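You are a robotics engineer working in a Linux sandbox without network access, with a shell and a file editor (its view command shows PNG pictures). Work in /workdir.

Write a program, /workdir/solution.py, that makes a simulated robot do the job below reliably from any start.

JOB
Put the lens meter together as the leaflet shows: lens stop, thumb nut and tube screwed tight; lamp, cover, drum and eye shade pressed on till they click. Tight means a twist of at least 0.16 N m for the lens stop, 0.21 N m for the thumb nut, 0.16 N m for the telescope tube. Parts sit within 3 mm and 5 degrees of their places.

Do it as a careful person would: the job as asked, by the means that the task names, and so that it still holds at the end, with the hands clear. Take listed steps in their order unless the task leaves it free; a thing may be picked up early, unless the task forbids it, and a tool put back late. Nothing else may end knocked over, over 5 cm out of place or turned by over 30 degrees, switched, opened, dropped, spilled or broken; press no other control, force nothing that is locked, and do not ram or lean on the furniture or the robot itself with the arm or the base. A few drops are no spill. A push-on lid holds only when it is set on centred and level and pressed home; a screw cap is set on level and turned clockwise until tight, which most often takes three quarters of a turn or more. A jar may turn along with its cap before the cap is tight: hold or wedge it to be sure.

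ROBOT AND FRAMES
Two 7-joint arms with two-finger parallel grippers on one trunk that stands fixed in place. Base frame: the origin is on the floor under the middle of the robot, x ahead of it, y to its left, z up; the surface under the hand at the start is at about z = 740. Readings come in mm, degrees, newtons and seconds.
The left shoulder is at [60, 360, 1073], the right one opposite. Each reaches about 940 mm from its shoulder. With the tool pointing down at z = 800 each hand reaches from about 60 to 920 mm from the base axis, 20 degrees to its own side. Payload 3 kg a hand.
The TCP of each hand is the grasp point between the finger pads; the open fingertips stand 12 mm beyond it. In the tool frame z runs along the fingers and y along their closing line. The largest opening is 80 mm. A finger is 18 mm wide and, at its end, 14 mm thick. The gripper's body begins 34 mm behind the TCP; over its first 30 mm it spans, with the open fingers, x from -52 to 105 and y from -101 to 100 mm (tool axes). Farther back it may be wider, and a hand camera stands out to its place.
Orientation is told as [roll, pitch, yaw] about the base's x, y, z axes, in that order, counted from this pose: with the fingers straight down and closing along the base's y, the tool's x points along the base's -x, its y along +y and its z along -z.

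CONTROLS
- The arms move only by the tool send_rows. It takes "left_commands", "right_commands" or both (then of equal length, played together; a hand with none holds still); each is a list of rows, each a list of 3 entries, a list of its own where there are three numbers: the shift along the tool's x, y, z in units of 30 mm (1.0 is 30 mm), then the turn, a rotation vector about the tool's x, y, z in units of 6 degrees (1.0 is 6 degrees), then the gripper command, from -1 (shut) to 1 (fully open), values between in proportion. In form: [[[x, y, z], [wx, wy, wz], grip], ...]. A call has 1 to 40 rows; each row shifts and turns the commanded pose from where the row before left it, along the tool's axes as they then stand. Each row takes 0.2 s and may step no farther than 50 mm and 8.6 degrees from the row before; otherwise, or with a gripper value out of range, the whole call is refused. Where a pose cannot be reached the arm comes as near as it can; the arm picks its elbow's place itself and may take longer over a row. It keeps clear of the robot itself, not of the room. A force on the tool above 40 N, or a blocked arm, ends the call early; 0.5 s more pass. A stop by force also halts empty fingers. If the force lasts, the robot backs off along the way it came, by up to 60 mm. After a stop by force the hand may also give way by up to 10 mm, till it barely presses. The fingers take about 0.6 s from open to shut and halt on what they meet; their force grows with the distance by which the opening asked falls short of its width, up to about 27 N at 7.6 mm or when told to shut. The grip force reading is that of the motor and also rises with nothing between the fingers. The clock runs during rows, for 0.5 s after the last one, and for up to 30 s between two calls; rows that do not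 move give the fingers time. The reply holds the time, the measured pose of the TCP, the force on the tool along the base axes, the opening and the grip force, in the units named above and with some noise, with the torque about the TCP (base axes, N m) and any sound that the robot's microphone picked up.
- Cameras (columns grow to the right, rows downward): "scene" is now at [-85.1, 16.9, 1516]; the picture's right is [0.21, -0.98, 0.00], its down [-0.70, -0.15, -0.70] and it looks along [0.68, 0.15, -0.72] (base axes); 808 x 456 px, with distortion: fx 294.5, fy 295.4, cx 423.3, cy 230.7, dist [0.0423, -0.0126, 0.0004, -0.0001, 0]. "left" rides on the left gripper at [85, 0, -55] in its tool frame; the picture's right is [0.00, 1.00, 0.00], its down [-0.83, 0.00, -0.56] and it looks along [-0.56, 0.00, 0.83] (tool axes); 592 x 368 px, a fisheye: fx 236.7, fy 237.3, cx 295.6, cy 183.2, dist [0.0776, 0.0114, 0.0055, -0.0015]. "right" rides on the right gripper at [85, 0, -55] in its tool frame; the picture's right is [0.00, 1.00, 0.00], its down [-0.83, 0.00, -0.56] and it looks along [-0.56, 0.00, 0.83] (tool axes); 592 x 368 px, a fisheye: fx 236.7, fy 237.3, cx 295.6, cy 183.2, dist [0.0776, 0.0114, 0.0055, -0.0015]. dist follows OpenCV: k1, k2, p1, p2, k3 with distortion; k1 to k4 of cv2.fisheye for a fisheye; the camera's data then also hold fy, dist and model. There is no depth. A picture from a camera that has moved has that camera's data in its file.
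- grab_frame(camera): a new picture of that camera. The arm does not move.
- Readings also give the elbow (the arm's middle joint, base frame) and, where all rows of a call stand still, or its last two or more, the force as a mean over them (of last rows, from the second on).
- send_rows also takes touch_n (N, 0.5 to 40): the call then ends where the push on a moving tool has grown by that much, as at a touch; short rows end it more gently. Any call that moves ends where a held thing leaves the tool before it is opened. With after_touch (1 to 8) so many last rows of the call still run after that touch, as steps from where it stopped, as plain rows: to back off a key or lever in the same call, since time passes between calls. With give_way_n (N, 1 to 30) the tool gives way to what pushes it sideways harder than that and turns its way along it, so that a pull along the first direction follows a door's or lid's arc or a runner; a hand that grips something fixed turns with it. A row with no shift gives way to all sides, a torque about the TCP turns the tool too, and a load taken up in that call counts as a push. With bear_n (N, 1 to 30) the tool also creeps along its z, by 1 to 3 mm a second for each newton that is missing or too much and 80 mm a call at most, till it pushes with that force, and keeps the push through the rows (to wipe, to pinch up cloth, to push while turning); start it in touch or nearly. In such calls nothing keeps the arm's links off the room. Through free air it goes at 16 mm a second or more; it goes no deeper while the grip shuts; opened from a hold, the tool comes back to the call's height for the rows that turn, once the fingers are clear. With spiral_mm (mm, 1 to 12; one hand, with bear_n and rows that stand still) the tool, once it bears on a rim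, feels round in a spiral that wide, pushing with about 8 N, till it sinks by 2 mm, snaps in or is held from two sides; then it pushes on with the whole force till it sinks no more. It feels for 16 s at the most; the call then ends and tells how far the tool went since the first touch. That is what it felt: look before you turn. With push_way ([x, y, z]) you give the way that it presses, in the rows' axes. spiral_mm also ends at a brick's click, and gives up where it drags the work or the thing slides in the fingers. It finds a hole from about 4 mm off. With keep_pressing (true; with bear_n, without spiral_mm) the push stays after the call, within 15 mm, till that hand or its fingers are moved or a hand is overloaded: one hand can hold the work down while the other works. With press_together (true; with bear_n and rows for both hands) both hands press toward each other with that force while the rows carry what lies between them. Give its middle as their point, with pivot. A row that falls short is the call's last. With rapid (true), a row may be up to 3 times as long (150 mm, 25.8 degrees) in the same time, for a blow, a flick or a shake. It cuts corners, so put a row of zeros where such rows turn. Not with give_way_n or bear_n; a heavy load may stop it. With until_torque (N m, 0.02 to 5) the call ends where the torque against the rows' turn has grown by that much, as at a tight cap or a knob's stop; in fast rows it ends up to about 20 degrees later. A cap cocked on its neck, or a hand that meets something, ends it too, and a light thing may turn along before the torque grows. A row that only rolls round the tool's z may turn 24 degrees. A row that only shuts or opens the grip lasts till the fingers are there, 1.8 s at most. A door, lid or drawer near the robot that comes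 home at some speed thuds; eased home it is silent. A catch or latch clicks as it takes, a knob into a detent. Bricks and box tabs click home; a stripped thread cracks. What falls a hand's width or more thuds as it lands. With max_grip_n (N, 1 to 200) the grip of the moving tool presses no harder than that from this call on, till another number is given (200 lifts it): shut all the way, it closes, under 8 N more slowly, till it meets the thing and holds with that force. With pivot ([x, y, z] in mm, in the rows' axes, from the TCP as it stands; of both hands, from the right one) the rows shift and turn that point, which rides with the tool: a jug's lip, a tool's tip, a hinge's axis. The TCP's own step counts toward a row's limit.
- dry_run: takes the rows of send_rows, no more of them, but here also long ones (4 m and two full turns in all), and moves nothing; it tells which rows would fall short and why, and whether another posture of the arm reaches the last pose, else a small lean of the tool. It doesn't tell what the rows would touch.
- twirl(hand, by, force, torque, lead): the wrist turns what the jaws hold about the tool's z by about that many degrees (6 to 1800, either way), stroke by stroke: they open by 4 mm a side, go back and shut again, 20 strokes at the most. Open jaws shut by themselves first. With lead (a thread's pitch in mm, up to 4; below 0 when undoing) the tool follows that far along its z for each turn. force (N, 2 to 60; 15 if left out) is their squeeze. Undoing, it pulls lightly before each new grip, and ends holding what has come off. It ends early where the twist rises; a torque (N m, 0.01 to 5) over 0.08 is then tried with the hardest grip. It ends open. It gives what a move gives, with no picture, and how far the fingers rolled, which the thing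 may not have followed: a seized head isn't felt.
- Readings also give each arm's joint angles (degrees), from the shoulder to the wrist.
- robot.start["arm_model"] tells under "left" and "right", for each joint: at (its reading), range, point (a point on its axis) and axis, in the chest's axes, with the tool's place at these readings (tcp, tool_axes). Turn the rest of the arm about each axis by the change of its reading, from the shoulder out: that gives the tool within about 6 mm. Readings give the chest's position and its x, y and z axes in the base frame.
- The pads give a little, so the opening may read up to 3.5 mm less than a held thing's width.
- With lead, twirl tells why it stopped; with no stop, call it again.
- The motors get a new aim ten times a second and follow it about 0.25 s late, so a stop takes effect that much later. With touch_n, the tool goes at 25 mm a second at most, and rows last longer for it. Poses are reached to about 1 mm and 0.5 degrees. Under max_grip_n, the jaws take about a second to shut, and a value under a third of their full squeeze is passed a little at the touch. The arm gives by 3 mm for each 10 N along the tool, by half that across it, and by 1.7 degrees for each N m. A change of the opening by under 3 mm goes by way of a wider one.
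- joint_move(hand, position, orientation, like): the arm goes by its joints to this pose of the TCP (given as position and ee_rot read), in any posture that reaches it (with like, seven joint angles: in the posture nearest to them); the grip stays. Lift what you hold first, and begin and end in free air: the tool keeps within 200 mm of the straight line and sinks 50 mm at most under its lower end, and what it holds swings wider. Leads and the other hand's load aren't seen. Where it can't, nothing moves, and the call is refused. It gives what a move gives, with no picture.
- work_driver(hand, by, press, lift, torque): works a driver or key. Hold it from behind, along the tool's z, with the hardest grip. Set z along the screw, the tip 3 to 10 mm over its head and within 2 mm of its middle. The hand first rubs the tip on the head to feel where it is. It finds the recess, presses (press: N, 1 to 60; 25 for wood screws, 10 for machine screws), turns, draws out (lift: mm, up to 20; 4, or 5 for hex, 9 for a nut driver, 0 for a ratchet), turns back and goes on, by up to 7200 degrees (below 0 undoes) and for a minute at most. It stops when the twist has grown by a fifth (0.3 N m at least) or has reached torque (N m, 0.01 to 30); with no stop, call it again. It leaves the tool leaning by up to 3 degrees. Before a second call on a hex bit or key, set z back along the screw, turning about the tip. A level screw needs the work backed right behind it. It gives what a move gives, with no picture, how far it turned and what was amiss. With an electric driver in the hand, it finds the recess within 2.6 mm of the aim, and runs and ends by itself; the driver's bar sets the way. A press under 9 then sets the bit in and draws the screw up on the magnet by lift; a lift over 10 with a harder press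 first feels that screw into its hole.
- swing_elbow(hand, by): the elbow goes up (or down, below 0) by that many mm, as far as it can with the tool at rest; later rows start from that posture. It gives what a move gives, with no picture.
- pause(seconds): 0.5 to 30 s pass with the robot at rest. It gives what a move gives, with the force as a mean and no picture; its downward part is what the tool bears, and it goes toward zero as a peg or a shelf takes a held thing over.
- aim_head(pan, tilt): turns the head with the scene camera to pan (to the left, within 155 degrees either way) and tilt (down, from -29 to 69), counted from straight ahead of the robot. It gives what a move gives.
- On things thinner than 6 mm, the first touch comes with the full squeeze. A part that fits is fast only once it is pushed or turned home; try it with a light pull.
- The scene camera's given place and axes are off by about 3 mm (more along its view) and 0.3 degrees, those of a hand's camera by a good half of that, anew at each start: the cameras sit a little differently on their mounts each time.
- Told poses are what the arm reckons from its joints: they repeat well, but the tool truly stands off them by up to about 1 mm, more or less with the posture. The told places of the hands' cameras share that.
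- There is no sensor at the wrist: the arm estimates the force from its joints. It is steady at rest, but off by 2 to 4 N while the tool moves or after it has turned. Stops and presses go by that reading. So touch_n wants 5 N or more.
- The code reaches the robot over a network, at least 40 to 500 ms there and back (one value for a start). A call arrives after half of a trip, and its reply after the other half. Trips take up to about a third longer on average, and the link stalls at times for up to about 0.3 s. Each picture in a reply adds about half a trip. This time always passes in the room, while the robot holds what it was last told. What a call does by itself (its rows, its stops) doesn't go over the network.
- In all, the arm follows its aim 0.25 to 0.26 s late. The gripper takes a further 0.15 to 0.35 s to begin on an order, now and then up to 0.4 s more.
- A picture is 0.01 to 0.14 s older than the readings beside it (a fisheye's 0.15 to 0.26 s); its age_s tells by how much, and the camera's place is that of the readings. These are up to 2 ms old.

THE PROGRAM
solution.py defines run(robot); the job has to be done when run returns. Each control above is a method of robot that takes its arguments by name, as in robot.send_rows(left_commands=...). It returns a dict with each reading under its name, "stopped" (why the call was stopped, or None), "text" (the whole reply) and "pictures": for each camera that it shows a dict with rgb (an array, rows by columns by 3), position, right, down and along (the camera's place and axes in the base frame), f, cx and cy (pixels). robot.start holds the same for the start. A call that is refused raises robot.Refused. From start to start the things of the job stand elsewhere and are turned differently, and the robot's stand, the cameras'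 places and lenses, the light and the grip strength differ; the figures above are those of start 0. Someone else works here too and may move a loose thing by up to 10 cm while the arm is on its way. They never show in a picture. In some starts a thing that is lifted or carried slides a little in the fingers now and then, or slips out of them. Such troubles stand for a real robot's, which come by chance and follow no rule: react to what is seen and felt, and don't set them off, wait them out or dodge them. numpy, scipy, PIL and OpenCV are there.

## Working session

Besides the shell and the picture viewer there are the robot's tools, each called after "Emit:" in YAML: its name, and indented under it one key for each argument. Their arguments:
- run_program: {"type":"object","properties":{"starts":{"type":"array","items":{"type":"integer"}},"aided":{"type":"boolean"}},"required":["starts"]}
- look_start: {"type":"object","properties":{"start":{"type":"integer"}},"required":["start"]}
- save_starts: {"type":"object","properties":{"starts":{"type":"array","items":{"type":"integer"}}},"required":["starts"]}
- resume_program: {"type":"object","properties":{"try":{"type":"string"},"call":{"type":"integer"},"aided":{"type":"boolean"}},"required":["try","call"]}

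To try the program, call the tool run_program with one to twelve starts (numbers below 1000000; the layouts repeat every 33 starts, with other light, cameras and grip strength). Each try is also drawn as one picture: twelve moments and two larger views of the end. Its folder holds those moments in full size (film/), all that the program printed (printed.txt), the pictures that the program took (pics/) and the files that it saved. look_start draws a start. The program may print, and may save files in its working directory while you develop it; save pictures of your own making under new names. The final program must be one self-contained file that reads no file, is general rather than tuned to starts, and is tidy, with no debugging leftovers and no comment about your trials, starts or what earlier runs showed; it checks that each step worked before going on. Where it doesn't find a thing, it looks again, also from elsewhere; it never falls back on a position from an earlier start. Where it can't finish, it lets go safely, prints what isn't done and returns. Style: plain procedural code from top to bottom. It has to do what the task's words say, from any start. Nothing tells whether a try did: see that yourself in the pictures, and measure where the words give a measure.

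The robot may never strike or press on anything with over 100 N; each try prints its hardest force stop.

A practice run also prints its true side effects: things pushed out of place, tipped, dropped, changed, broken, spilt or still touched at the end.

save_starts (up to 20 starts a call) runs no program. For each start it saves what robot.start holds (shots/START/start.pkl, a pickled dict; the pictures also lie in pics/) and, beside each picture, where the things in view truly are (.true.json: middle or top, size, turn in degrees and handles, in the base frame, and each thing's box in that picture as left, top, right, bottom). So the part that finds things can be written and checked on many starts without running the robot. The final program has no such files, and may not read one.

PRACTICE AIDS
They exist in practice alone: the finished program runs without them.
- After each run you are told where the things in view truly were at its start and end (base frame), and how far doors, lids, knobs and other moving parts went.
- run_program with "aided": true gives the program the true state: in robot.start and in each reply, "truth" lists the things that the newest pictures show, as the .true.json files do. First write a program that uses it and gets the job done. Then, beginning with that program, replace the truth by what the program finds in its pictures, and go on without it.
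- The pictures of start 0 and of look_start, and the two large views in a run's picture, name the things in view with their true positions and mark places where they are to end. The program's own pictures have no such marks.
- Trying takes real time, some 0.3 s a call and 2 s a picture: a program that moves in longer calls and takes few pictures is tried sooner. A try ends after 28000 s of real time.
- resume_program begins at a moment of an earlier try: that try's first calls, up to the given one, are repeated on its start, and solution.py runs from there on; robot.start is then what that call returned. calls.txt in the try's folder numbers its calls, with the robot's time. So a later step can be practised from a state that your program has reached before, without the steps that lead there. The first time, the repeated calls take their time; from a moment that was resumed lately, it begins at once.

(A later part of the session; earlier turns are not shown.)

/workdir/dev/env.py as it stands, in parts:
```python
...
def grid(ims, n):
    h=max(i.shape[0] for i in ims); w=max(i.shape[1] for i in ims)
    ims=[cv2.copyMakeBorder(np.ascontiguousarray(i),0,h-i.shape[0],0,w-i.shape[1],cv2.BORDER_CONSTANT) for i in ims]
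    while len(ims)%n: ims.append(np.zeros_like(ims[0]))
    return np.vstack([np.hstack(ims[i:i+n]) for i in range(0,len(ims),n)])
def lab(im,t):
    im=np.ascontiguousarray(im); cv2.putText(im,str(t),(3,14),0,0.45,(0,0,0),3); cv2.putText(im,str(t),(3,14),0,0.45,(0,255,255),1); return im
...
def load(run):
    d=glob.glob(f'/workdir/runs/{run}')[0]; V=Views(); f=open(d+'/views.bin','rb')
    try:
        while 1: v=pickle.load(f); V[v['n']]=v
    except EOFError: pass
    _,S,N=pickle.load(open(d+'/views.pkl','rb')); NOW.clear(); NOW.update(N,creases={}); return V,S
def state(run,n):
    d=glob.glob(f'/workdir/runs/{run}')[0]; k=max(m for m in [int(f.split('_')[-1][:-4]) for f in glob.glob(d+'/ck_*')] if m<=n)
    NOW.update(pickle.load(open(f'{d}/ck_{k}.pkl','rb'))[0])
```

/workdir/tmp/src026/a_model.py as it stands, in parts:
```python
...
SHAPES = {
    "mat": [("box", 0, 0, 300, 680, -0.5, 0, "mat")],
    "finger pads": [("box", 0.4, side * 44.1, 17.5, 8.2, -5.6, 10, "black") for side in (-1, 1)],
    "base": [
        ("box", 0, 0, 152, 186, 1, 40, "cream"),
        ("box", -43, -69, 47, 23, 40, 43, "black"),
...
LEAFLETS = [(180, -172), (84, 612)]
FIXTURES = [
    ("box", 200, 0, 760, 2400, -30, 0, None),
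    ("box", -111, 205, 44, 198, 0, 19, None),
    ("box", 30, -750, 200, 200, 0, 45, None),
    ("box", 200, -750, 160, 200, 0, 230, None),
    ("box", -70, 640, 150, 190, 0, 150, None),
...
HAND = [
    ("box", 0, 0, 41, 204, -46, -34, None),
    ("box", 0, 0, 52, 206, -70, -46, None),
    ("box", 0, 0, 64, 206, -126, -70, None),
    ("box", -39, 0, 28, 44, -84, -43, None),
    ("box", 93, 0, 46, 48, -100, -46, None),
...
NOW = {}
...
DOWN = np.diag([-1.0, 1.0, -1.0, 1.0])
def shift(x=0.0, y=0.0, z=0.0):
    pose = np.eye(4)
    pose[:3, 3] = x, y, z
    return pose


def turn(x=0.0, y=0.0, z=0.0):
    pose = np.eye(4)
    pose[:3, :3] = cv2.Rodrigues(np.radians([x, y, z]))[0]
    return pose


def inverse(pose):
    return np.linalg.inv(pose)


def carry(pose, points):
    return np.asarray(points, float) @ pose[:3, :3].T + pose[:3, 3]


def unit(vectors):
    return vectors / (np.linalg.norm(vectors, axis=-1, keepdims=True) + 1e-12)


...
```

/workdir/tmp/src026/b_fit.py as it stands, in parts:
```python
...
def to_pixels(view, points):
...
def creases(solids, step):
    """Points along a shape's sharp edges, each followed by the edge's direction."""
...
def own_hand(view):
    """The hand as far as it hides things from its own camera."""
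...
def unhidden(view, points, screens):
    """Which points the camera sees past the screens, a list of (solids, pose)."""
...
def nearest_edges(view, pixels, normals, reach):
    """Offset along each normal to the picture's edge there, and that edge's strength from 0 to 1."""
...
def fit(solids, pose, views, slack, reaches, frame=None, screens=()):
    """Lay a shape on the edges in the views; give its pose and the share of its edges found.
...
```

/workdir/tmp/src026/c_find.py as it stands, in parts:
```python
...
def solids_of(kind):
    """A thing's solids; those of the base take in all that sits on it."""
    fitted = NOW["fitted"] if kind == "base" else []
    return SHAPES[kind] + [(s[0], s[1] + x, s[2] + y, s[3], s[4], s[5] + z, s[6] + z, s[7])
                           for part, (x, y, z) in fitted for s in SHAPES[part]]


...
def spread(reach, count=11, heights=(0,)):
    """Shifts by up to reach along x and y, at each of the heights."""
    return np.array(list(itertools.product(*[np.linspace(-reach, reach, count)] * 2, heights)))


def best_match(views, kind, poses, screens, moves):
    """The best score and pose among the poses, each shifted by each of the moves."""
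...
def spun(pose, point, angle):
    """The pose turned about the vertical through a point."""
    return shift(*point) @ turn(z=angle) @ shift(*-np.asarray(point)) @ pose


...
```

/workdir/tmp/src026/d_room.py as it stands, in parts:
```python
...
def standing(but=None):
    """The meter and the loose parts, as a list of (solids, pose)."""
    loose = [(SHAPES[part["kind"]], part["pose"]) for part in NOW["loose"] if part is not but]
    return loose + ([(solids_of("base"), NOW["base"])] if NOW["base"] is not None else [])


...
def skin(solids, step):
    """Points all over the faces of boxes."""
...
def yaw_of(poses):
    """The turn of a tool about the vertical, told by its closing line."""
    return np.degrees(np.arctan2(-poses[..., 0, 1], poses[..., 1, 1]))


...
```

View /workdir/tmp/a.png

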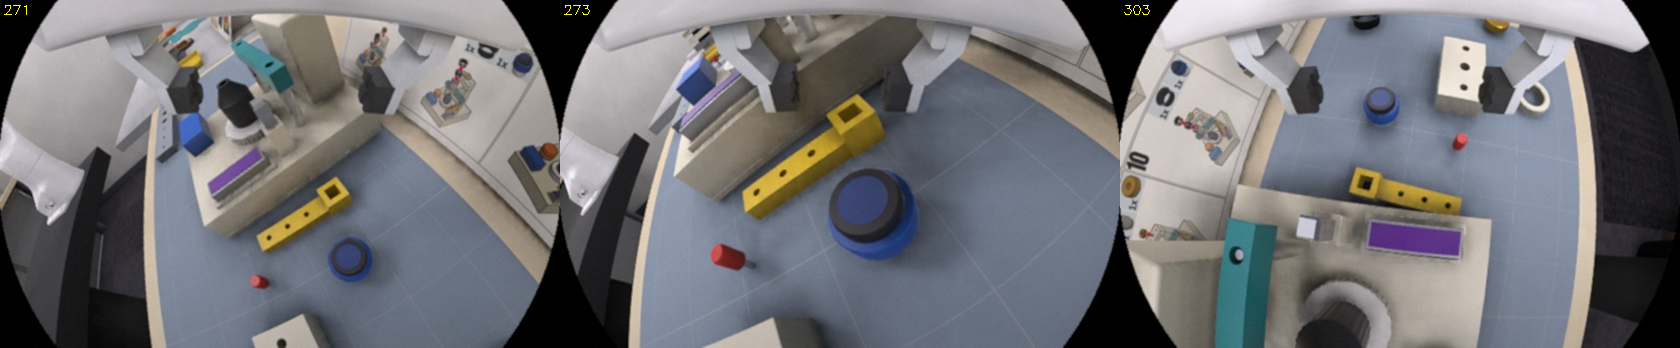

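View /workdir/tmp/b.png

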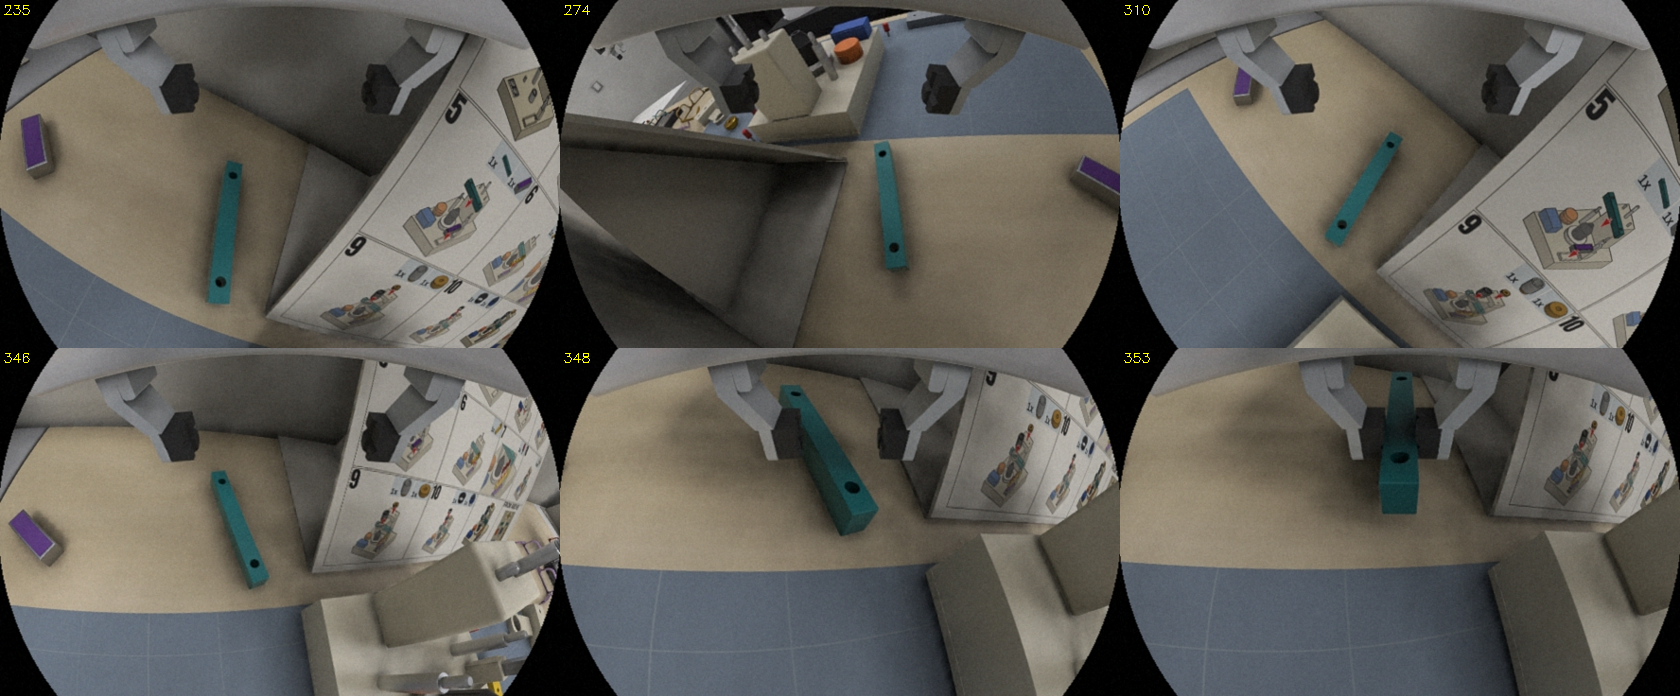

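```bash
cd /workdir/dev && cat > _t.py <<'EOF'
from env import *
V,S=load('026_start128'); state('026_start128',231)
M=NOW['mat']; print(M[:3,3],yaw_of(M))
def P(p,r):
    T=shift(*p); T[:3,:3]=Rotation.from_euler('xyz',r,degrees=True).as_matrix(); return T@DOWN
pts=skin(HAND,3)
for p,r in (([826.1,68.6,849.6],[-23.7,0.1,15.8]),([801.3,62.9,811.1],[24.1,0,-164.4]),([800.8,60.7,840.1],[-16.4,7.7,38.5]),([779.7,54.4,761.3],[-16.3,-0.2,-9.5])):
    q=carry(inverse(M)@P(p,r),pts); behind=q[:,0]>180+0.52*q[:,2]-2
    i=np.flatnonzero(behind)[q[behind,1].argmin()]
    over=q[:,1]<39; j=np.flatnonzero(over)[(q[over,0]-180-0.52*q[over,2]).argmax()] if over.any() else 0
    print(q[i],pts[i],'| over',q[j],pts[j],(q[j,0]-180-0.52*q[j,2]).round(1), 'ymin',q[:,1].min().round(1))
ims=[]
for n in (235,310,346,348,274):
    v=V[n]; im=cv2.resize(np.uint8(v['rgb'])[...,::-1],None,fx=2,fy=2,interpolation=cv2.INTER_CUBIC)
    z=np.arange(0,270,6.); E=np.vstack([np.c_[180+0.52*z,38+0*z,z],np.c_[180+0*z,38-z,0*z],np.c_[180+z*0.7,38+0*z,0*z],np.c_[375+0*z,38+z,0*z]])
    for u in to_pixels(v,carry(M,E)): cv2.circle(im,tuple(((u*2+0.5)*16).astype(int)),20,(255,0,255),-1,cv2.LINE_AA,4)
    im=im[::-1,::-1]; ims.append(lab((im[100:700,560:1160] if n!=274 else im[100:700,60:660]).copy(),n))
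cv2.imwrite('../tmp/a.png',grid(ims[:1]+ims[3:],3))
EOF
OMP_NUM_THREADS=1 python _t.py
```

```text
[577.85 -61.3  740.  ] 0.07333464490480801
[272.97  53.66 181.73] [  -2.93 -102.    -34.  ] | over [288.59  63.07 192.68] [ -20.5 -102.   -46. ] 8.4 ymin 47.3
[253.28  49.93 143.79] [  8.79 102.   -34.  ] | over [173.91 226.23  71.44] [ -20.5 -102.   -46. ] -43.2 ymin 42.1
[268.49  45.06 163.71] [  20.5 -102.   -34. ] | over [299.42  73.93 169.62] [ -20.5 -102.   -46. ] 31.2 ymin 44.6
[214.91  69.7   69.36] [-20.5 -54.7 -34. ] | over [209.68  38.93  78.48] [-20.5  -87.22 -34.  ] -11.1 ymin 24.9
```

View /workdir/tmp/a.png

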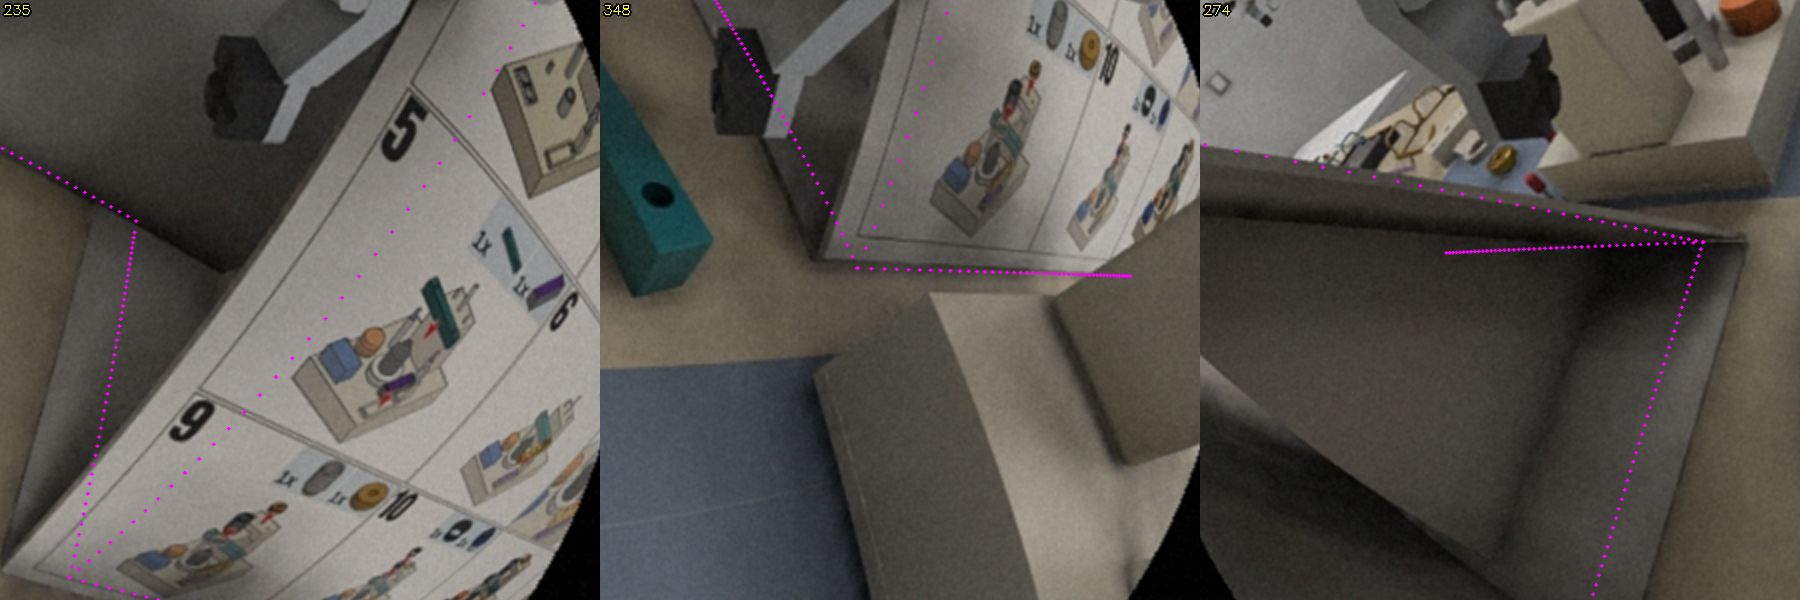

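```bash
cd /workdir/dev && cat > _t.py <<'EOF'
from env import *
from scipy.optimize import least_squares
def edges(p):
    x0,yl,yr,k,h=p; t=np.linspace(0.04,0.96,30); z=t*h; y=yr+(yl-yr)*t
    return np.vstack([np.c_[x0+k*z,yl+0*z,z],np.c_[x0+k*z,yr+0*z,z],np.c_[x0+0*z,y,0*z],np.c_[x0+k*h+0*z,y,h+0*z]]), np.repeat([[k,0,1],[k,0,1],[0,1,0],[0,1,0]],30,0)
ims=[]
for run in ['026_start128','026_start110','026_start120','026_start121','026_start99','026_start129','026_start124','024_start77','024_start68','023_start34','023_start42','023_start46']:
    V,S=load(run); M=NOW['mat']; vs=[V[n] for n in sorted(V)[:5]]; state(run,min(int(f.split('_')[-1][:-4]) for f in glob.glob(f'/workdir/runs/{run}/ck_*')))
    p=np.array([182,55,-385,0.52,268.]); p0=p.copy()
    for reach in (14,10,7,5,3,2):
        obs=[]
        for v in vs:
            E,D=edges(p); W=carry(M,E); ok=unhidden(v,W,[own_hand(v),*standing()])
            if ok.sum()<3: continue
            px=to_pixels(v,W[ok]); a=unit(to_pixels(v,carry(M,E+D)[ok])-px); nr=a[:,::-1]*[-1,1]
            off,st=nearest_edges(v,px,nr,reach); obs.append((v,ok,px+nr*off[:,None],nr,st))
        f=lambda p:np.r_[np.concatenate([((to_pixels(v,carry(M,edges(p)[0])[ok])-q)*nr).sum(1)*st for v,ok,q,nr,st in obs]),(p-p0)*[0.02,0.02,0.02,5,0.02]]
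        p=least_squares(f,p,loss='cauchy',f_scale=reach/4,x_scale=[1,1,1,0.005,1]).x
    print(run,M[:2,3],yaw_of(M).round(2),np.round(p,2).tolist(),flush=True)
    if len(ims)<6:
      for v in vs[2:5]:
        im=np.uint8(v['rgb'])[...,::-1].copy()
        for u in to_pixels(v,carry(M,edges(p)[0])): cv2.circle(im,tuple((u*16).astype(int)),14,(255,0,255),-1,cv2.LINE_AA,4)
        ims.append(im[::-1,::-1].copy())
cv2.imwrite('../tmp/a.png',grid(ims,3))
EOF
OMP_NUM_THREADS=1 python _t.py
```

```text
026_start128 [577.85 -61.3 ] 0.07 [178.59, 65.78, -354.52, 0.46, 87.06]
026_start110 [477.06 239.24] -0.39 [180.43, 38.66, -383.15, 0.51, 146.15]
026_start120 [ 576.11 -160.94] 0.08 [179.51, 40.03, -381.06, 0.52, 268.16]
026_start121 [ 577.51 -360.13] -0.17 [174.89, 47.8, -375.78, 0.59, 268.13]
026_start99 [677.37 139.35] 0.02 [181.19, 40.42, -381.62, 0.51, 268.11]
026_start129 [577.9   39.12] -0.03 [171.61, 38.95, -370.7, 0.17, 268.04]
026_start124 [677.1  -9.7] 0.13 [180.44, 39.38, -381.82, 0.51, 266.37]
024_start77 [476.81 237.99] -0.03 [180.09, 39.85, -378.7, 0.49, 165.38]
024_start68 [627.66  89.27] -0.13 [180.88, 39.63, -380.5, 0.48, 150.24]
023_start34 [628.3   39.58] 0.06 [175.3, 58.85, -362.5, 0.5, 73.59]
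023_start42 [728.69  -9.84] -0.1 [180.35, 40.28, -381.58, 0.51, 267.65]
023_start46 [628.49  89.29] -0.03 [180.08, 40.9, -382.21, 0.49, 73.33]
```

View /workdir/tmp/a.png

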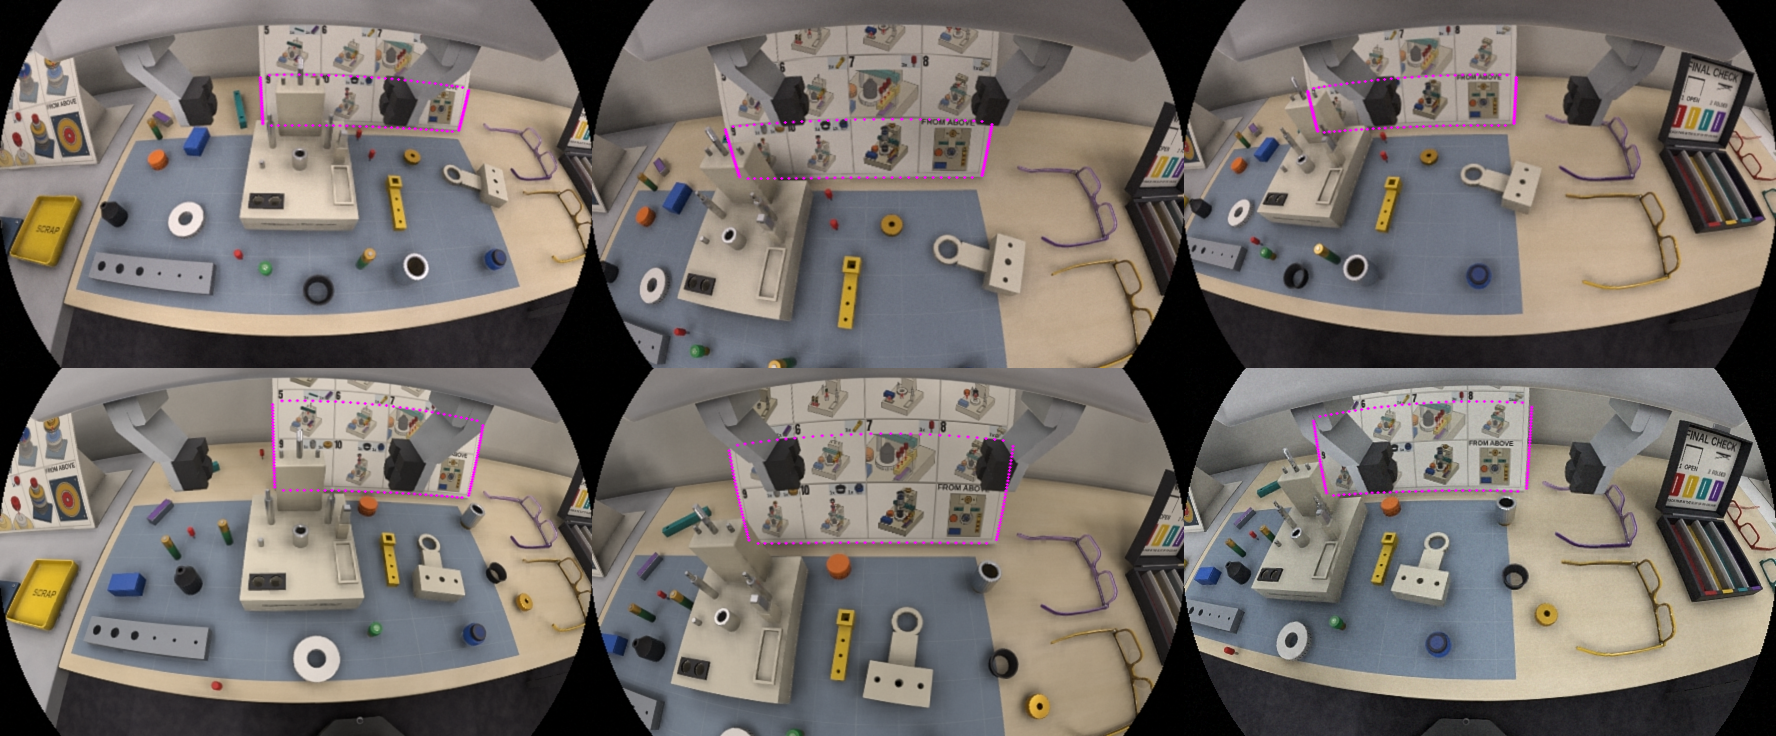

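```bash
cd /workdir; cd dev && cat > w1.py <<'EOF'
from env import *
def surveys(s):
    out=[]
    for d in sorted(glob.glob('/workdir/runs/0*_start*'),reverse=True):
        run=d.split('/')[-1]
        if int(d.split('start')[-1])%33==s and int(run[:3])>=16 and os.path.exists(d+'/views.pkl') and os.path.exists(d+'/views.bin') and glob.glob(d+'/ck_*'): out.append(run)
    return out
def survey_of(run):
    V,S=load(run); n=min(int(f.split('_')[-1][:-4]) for f in glob.glob(f'/workdir/runs/{run}/ck_*')); state(run,n)
    for k,v in NOW.pop('camera fix',{}).items(): NOW['mount'][k]=NOW['mount'].get(k,v)@v
    return [V[n] for n in sorted(V)[:5]]
if __name__=='__main__':
  SHAPES['leaflet']=[('box',1,0,2,421,0,297,'cream')]
  for s in map(int,sys.argv[1:]):
    for run in surveys(s)[:2]:
        vs=survey_of(run); M=NOW['mat']; t=time.time(); sc=[(solids_of('base'),NOW['base'])]
        pose=M@shift(180,-171)@turn(y=27)
        for reach,yaws in ((40,range(-8,9,2)),(6,(-1,-0.5,0,0.5,1))):
            score,pose=best_match(vs[1:],'leaflet',[spun(pose,pose[:3,3],y) for y in yaws],sc,spread(reach,27 if reach>10 else 13))
        a=(inverse(M)@pose); pose,share=fit(SHAPES['leaflet'],pose,vs,[5,5,0,0,0,2],(3,2,1.5),screens=sc); b=inverse(M)@pose
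        print(s,run,round(score,2),a[:2,3].round(),'->',b[:2,3].round(1),yaw_of(b).round(1),round(share,2),round(time.time()-t),flush=True)
        pickle.dump(pose,open(f'/workdir/tmp/leaf_{run}.pkl','wb'))
EOF
(OMP_NUM_THREADS=1 python w1.py $(seq 0 2 32) > ../tmp/e.txt 2>&1 & OMP_NUM_THREADS=1 python w1.py $(seq 1 2 31) > ../tmp/o.txt 2>&1; wait); sort -n ../tmp/e.txt ../tmp/o.txt | sed 's/_start/_/; s/\[[^]]*\] -> //' | paste - - | cut -c1-120
```

```text
0 023_33 0.64 [ 180.5 -171. ] 0.2 0.85 1	0 026_99 0.66 [ 180.6 -171.2] 0.4 0.87 1
1 016_1 0.6 [ 176. -151.] -1.1 0.77 1	1 023_34 0.59 [ 176.1 -151.5] -0.7 0.63 1
2 019_2 0.63 [ 180.  -171.4] 0.2 0.81 1	2 024_68 0.64 [ 180.3 -171.3] 0.4 0.76 1
3 019_3 0.68 [ 179.4 -170.5] 0.2 0.79 1	3 024_69 0.68 [ 180.5 -170.9] 0.2 0.87 1
4 022_4 0.66 [ 161.9 -187.8] -2.6 0.75 1	4 024_70 0.68 [ 161.3 -187.7] -2.9 0.82 1
5 016_5 0.61 [ 180.6 -171.5] 0.2 0.88 1	5 023_38 0.62 [ 180.2 -171.3] 0.3 0.85 1
6 016_6 0.68 [ 160.8 -187. ] 1.4 0.79 1	6 023_39 0.65 [ 159.9 -187.5] 1.4 0.8 1
7 018_7 0.66 [ 179.7 -172.2] -0.0 0.82 1	7 023_40 0.68 [ 179.4 -171.6] -0.1 0.8 1
8 016_8 0.68 [ 179.7 -170.7] 0.2 0.83 1	8 023_41 0.66 [ 179.6 -171.2] 0.1 0.83 1
9 019_9 0.58 [ 180.3 -171.4] 0.2 0.77 1	9 023_42 0.63 [ 180.  -171.4] 0.4 0.84 1
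10 016_10 0.65 [ 162.2 -157.5] -0.7 0.69 1	10 023_43 0.65 [ 162.1 -157.3] -0.7 0.62 1
11 024_77 0.68 [ 180.1 -170.9] 0.3 0.73 1	11 026_110 0.68 [ 180.5 -171.9] -0.1 0.78 1
12 020_12 0.63 [ 180.9 -158.2] 0.8 0.8 1	12 024_78 0.63 [ 180.4 -157.3] 1.0 0.7 1
13 018_13 0.68 [ 180.6 -170.9] 0.1 0.78 1	13 023_46 0.63 [ 180.2 -171. ] 0.0 0.69 1
14 024_80 0.63 [ 179.7 -171.2] 0.3 0.79 1	14 026_113 0.65 [ 180.5 -171.4] 0.1 0.88 1
15 018_15 0.52 [ 153.6 -131.2] 0.0 0.56 1	15 023_48 0.5 [ 153.1 -131.9] -0.1 0.55 1
16 018_16 0.62 [ 180.  -171.8] -0.2 0.83 1	16 023_49 0.64 [ 179.9 -170.7] 0.4 0.74 1
17 022_17 0.62 [ 180.3 -170.7] 0.1 0.81 1	17 024_83 0.64 [ 180.4 -171.5] 0.3 0.67 1
18 023_51 0.63 [ 181. -171.] 0.3 0.82 1	18 026_117 0.6 [ 179.3 -169.7] 0.5 0.69 1
19 022_19 0.66 [ 161.5 -205.2] -1.0 0.79 1	19 024_85 0.64 [ 162.4 -205.3] -0.8 0.75 1
20 022_20 0.65 [ 180.4 -170.8] 0.2 0.65 1	20 026_119 0.62 [ 181.5 -171.9] 0.6 0.64 1
21 024_87 0.63 [ 180.1 -171.4] 0.1 0.86 1	21 026_120 0.64 [ 179.6 -170.8] 0.2 0.87 1
22 019_22 0.66 [ 168.2 -167.8] 3.6 0.86 1	22 026_121 0.66 [ 168.4 -168.5] 3.5 0.78 1
23 020_23 0.69 [ 147.  -189.1] 1.2 0.83 1	24 020_24 0.66 [ 180.4 -171. ] 0.2 0.82 1
25 024_91 0.65 [ 180.4 -171.2] 0.4 0.67 1	25 026_124 0.69 [ 180.3 -171.4] 0.1 0.93 1
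26 020_26 0.63 [ 180.4 -170.3] 0.0 0.67 1	26 022_26 0.65 [ 181.  -170.7] 0.3 0.68 1
27 020_27 0.66 [ 164.5 -152.8] -1.4 0.85 1	27 026_126 0.68 [ 163.2 -152.5] -1.3 0.81 1
28 019_28 0.58 [ 177.5 -185.7] -1.1 0.7 1	28 026_127 0.64 [ 178.3 -185.1] -1.0 0.73 1
29 024_95 0.61 [ 177.3 -145.6] 0.3 0.83 1	29 026_128 0.6 [ 178.6 -144.8] 0.3 0.77 1
30 024_96 0.67 [ 167.4 -197.9] 1.8 0.76 1	30 026_129 0.67 [ 168.3 -197.8] 2.2 0.67 1
31 019_31 0.68 [ 162.1 -210. ] 0.8 0.8 1	31 020_31 0.68 [ 162.  -209.8] 0.9 0.78 1
32 020_32 0.66 [ 172.1 -152. ] -1.1 0.85 1	
```

```bash
cd /workdir/dev && cat > _t.py <<'EOF'
from w1 import *
ims=[]
for s in (0,15,23,31,4,22):
    run=surveys(s)[0]; vs=survey_of(run); M=NOW['mat']
    for v,cols in ((vs[0],(30,480)),(vs[4],(240,592))):
        im=np.uint8(v['rgb'])[...,::-1].copy()
        z=np.arange(0,270,8.); x,y=LEAFLETS[1]
        E=np.vstack([creases([f for f in FIXTURES[1:17] if f[6]<800],9.)[:,:3],np.c_[x+0.52*z,y-211+0*z,z],np.c_[x+0*z,y-211+1.5*z,0*z]])
        for u in to_pixels(v,carry(M,E)): cv2.circle(im,tuple((u*16).astype(int)),6,(255,0,255),-1,cv2.LINE_AA,4)
        ims.append(lab(im[::-1,::-1][20:350,cols[0]:cols[1]].copy(),s))
cv2.imwrite('../tmp/a.png',np.vstack([np.hstack(ims[i:i+4]) for i in range(0,12,4)]))
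EOF
OMP_NUM_THREADS=1 python _t.py
```

```text
(no output)
```

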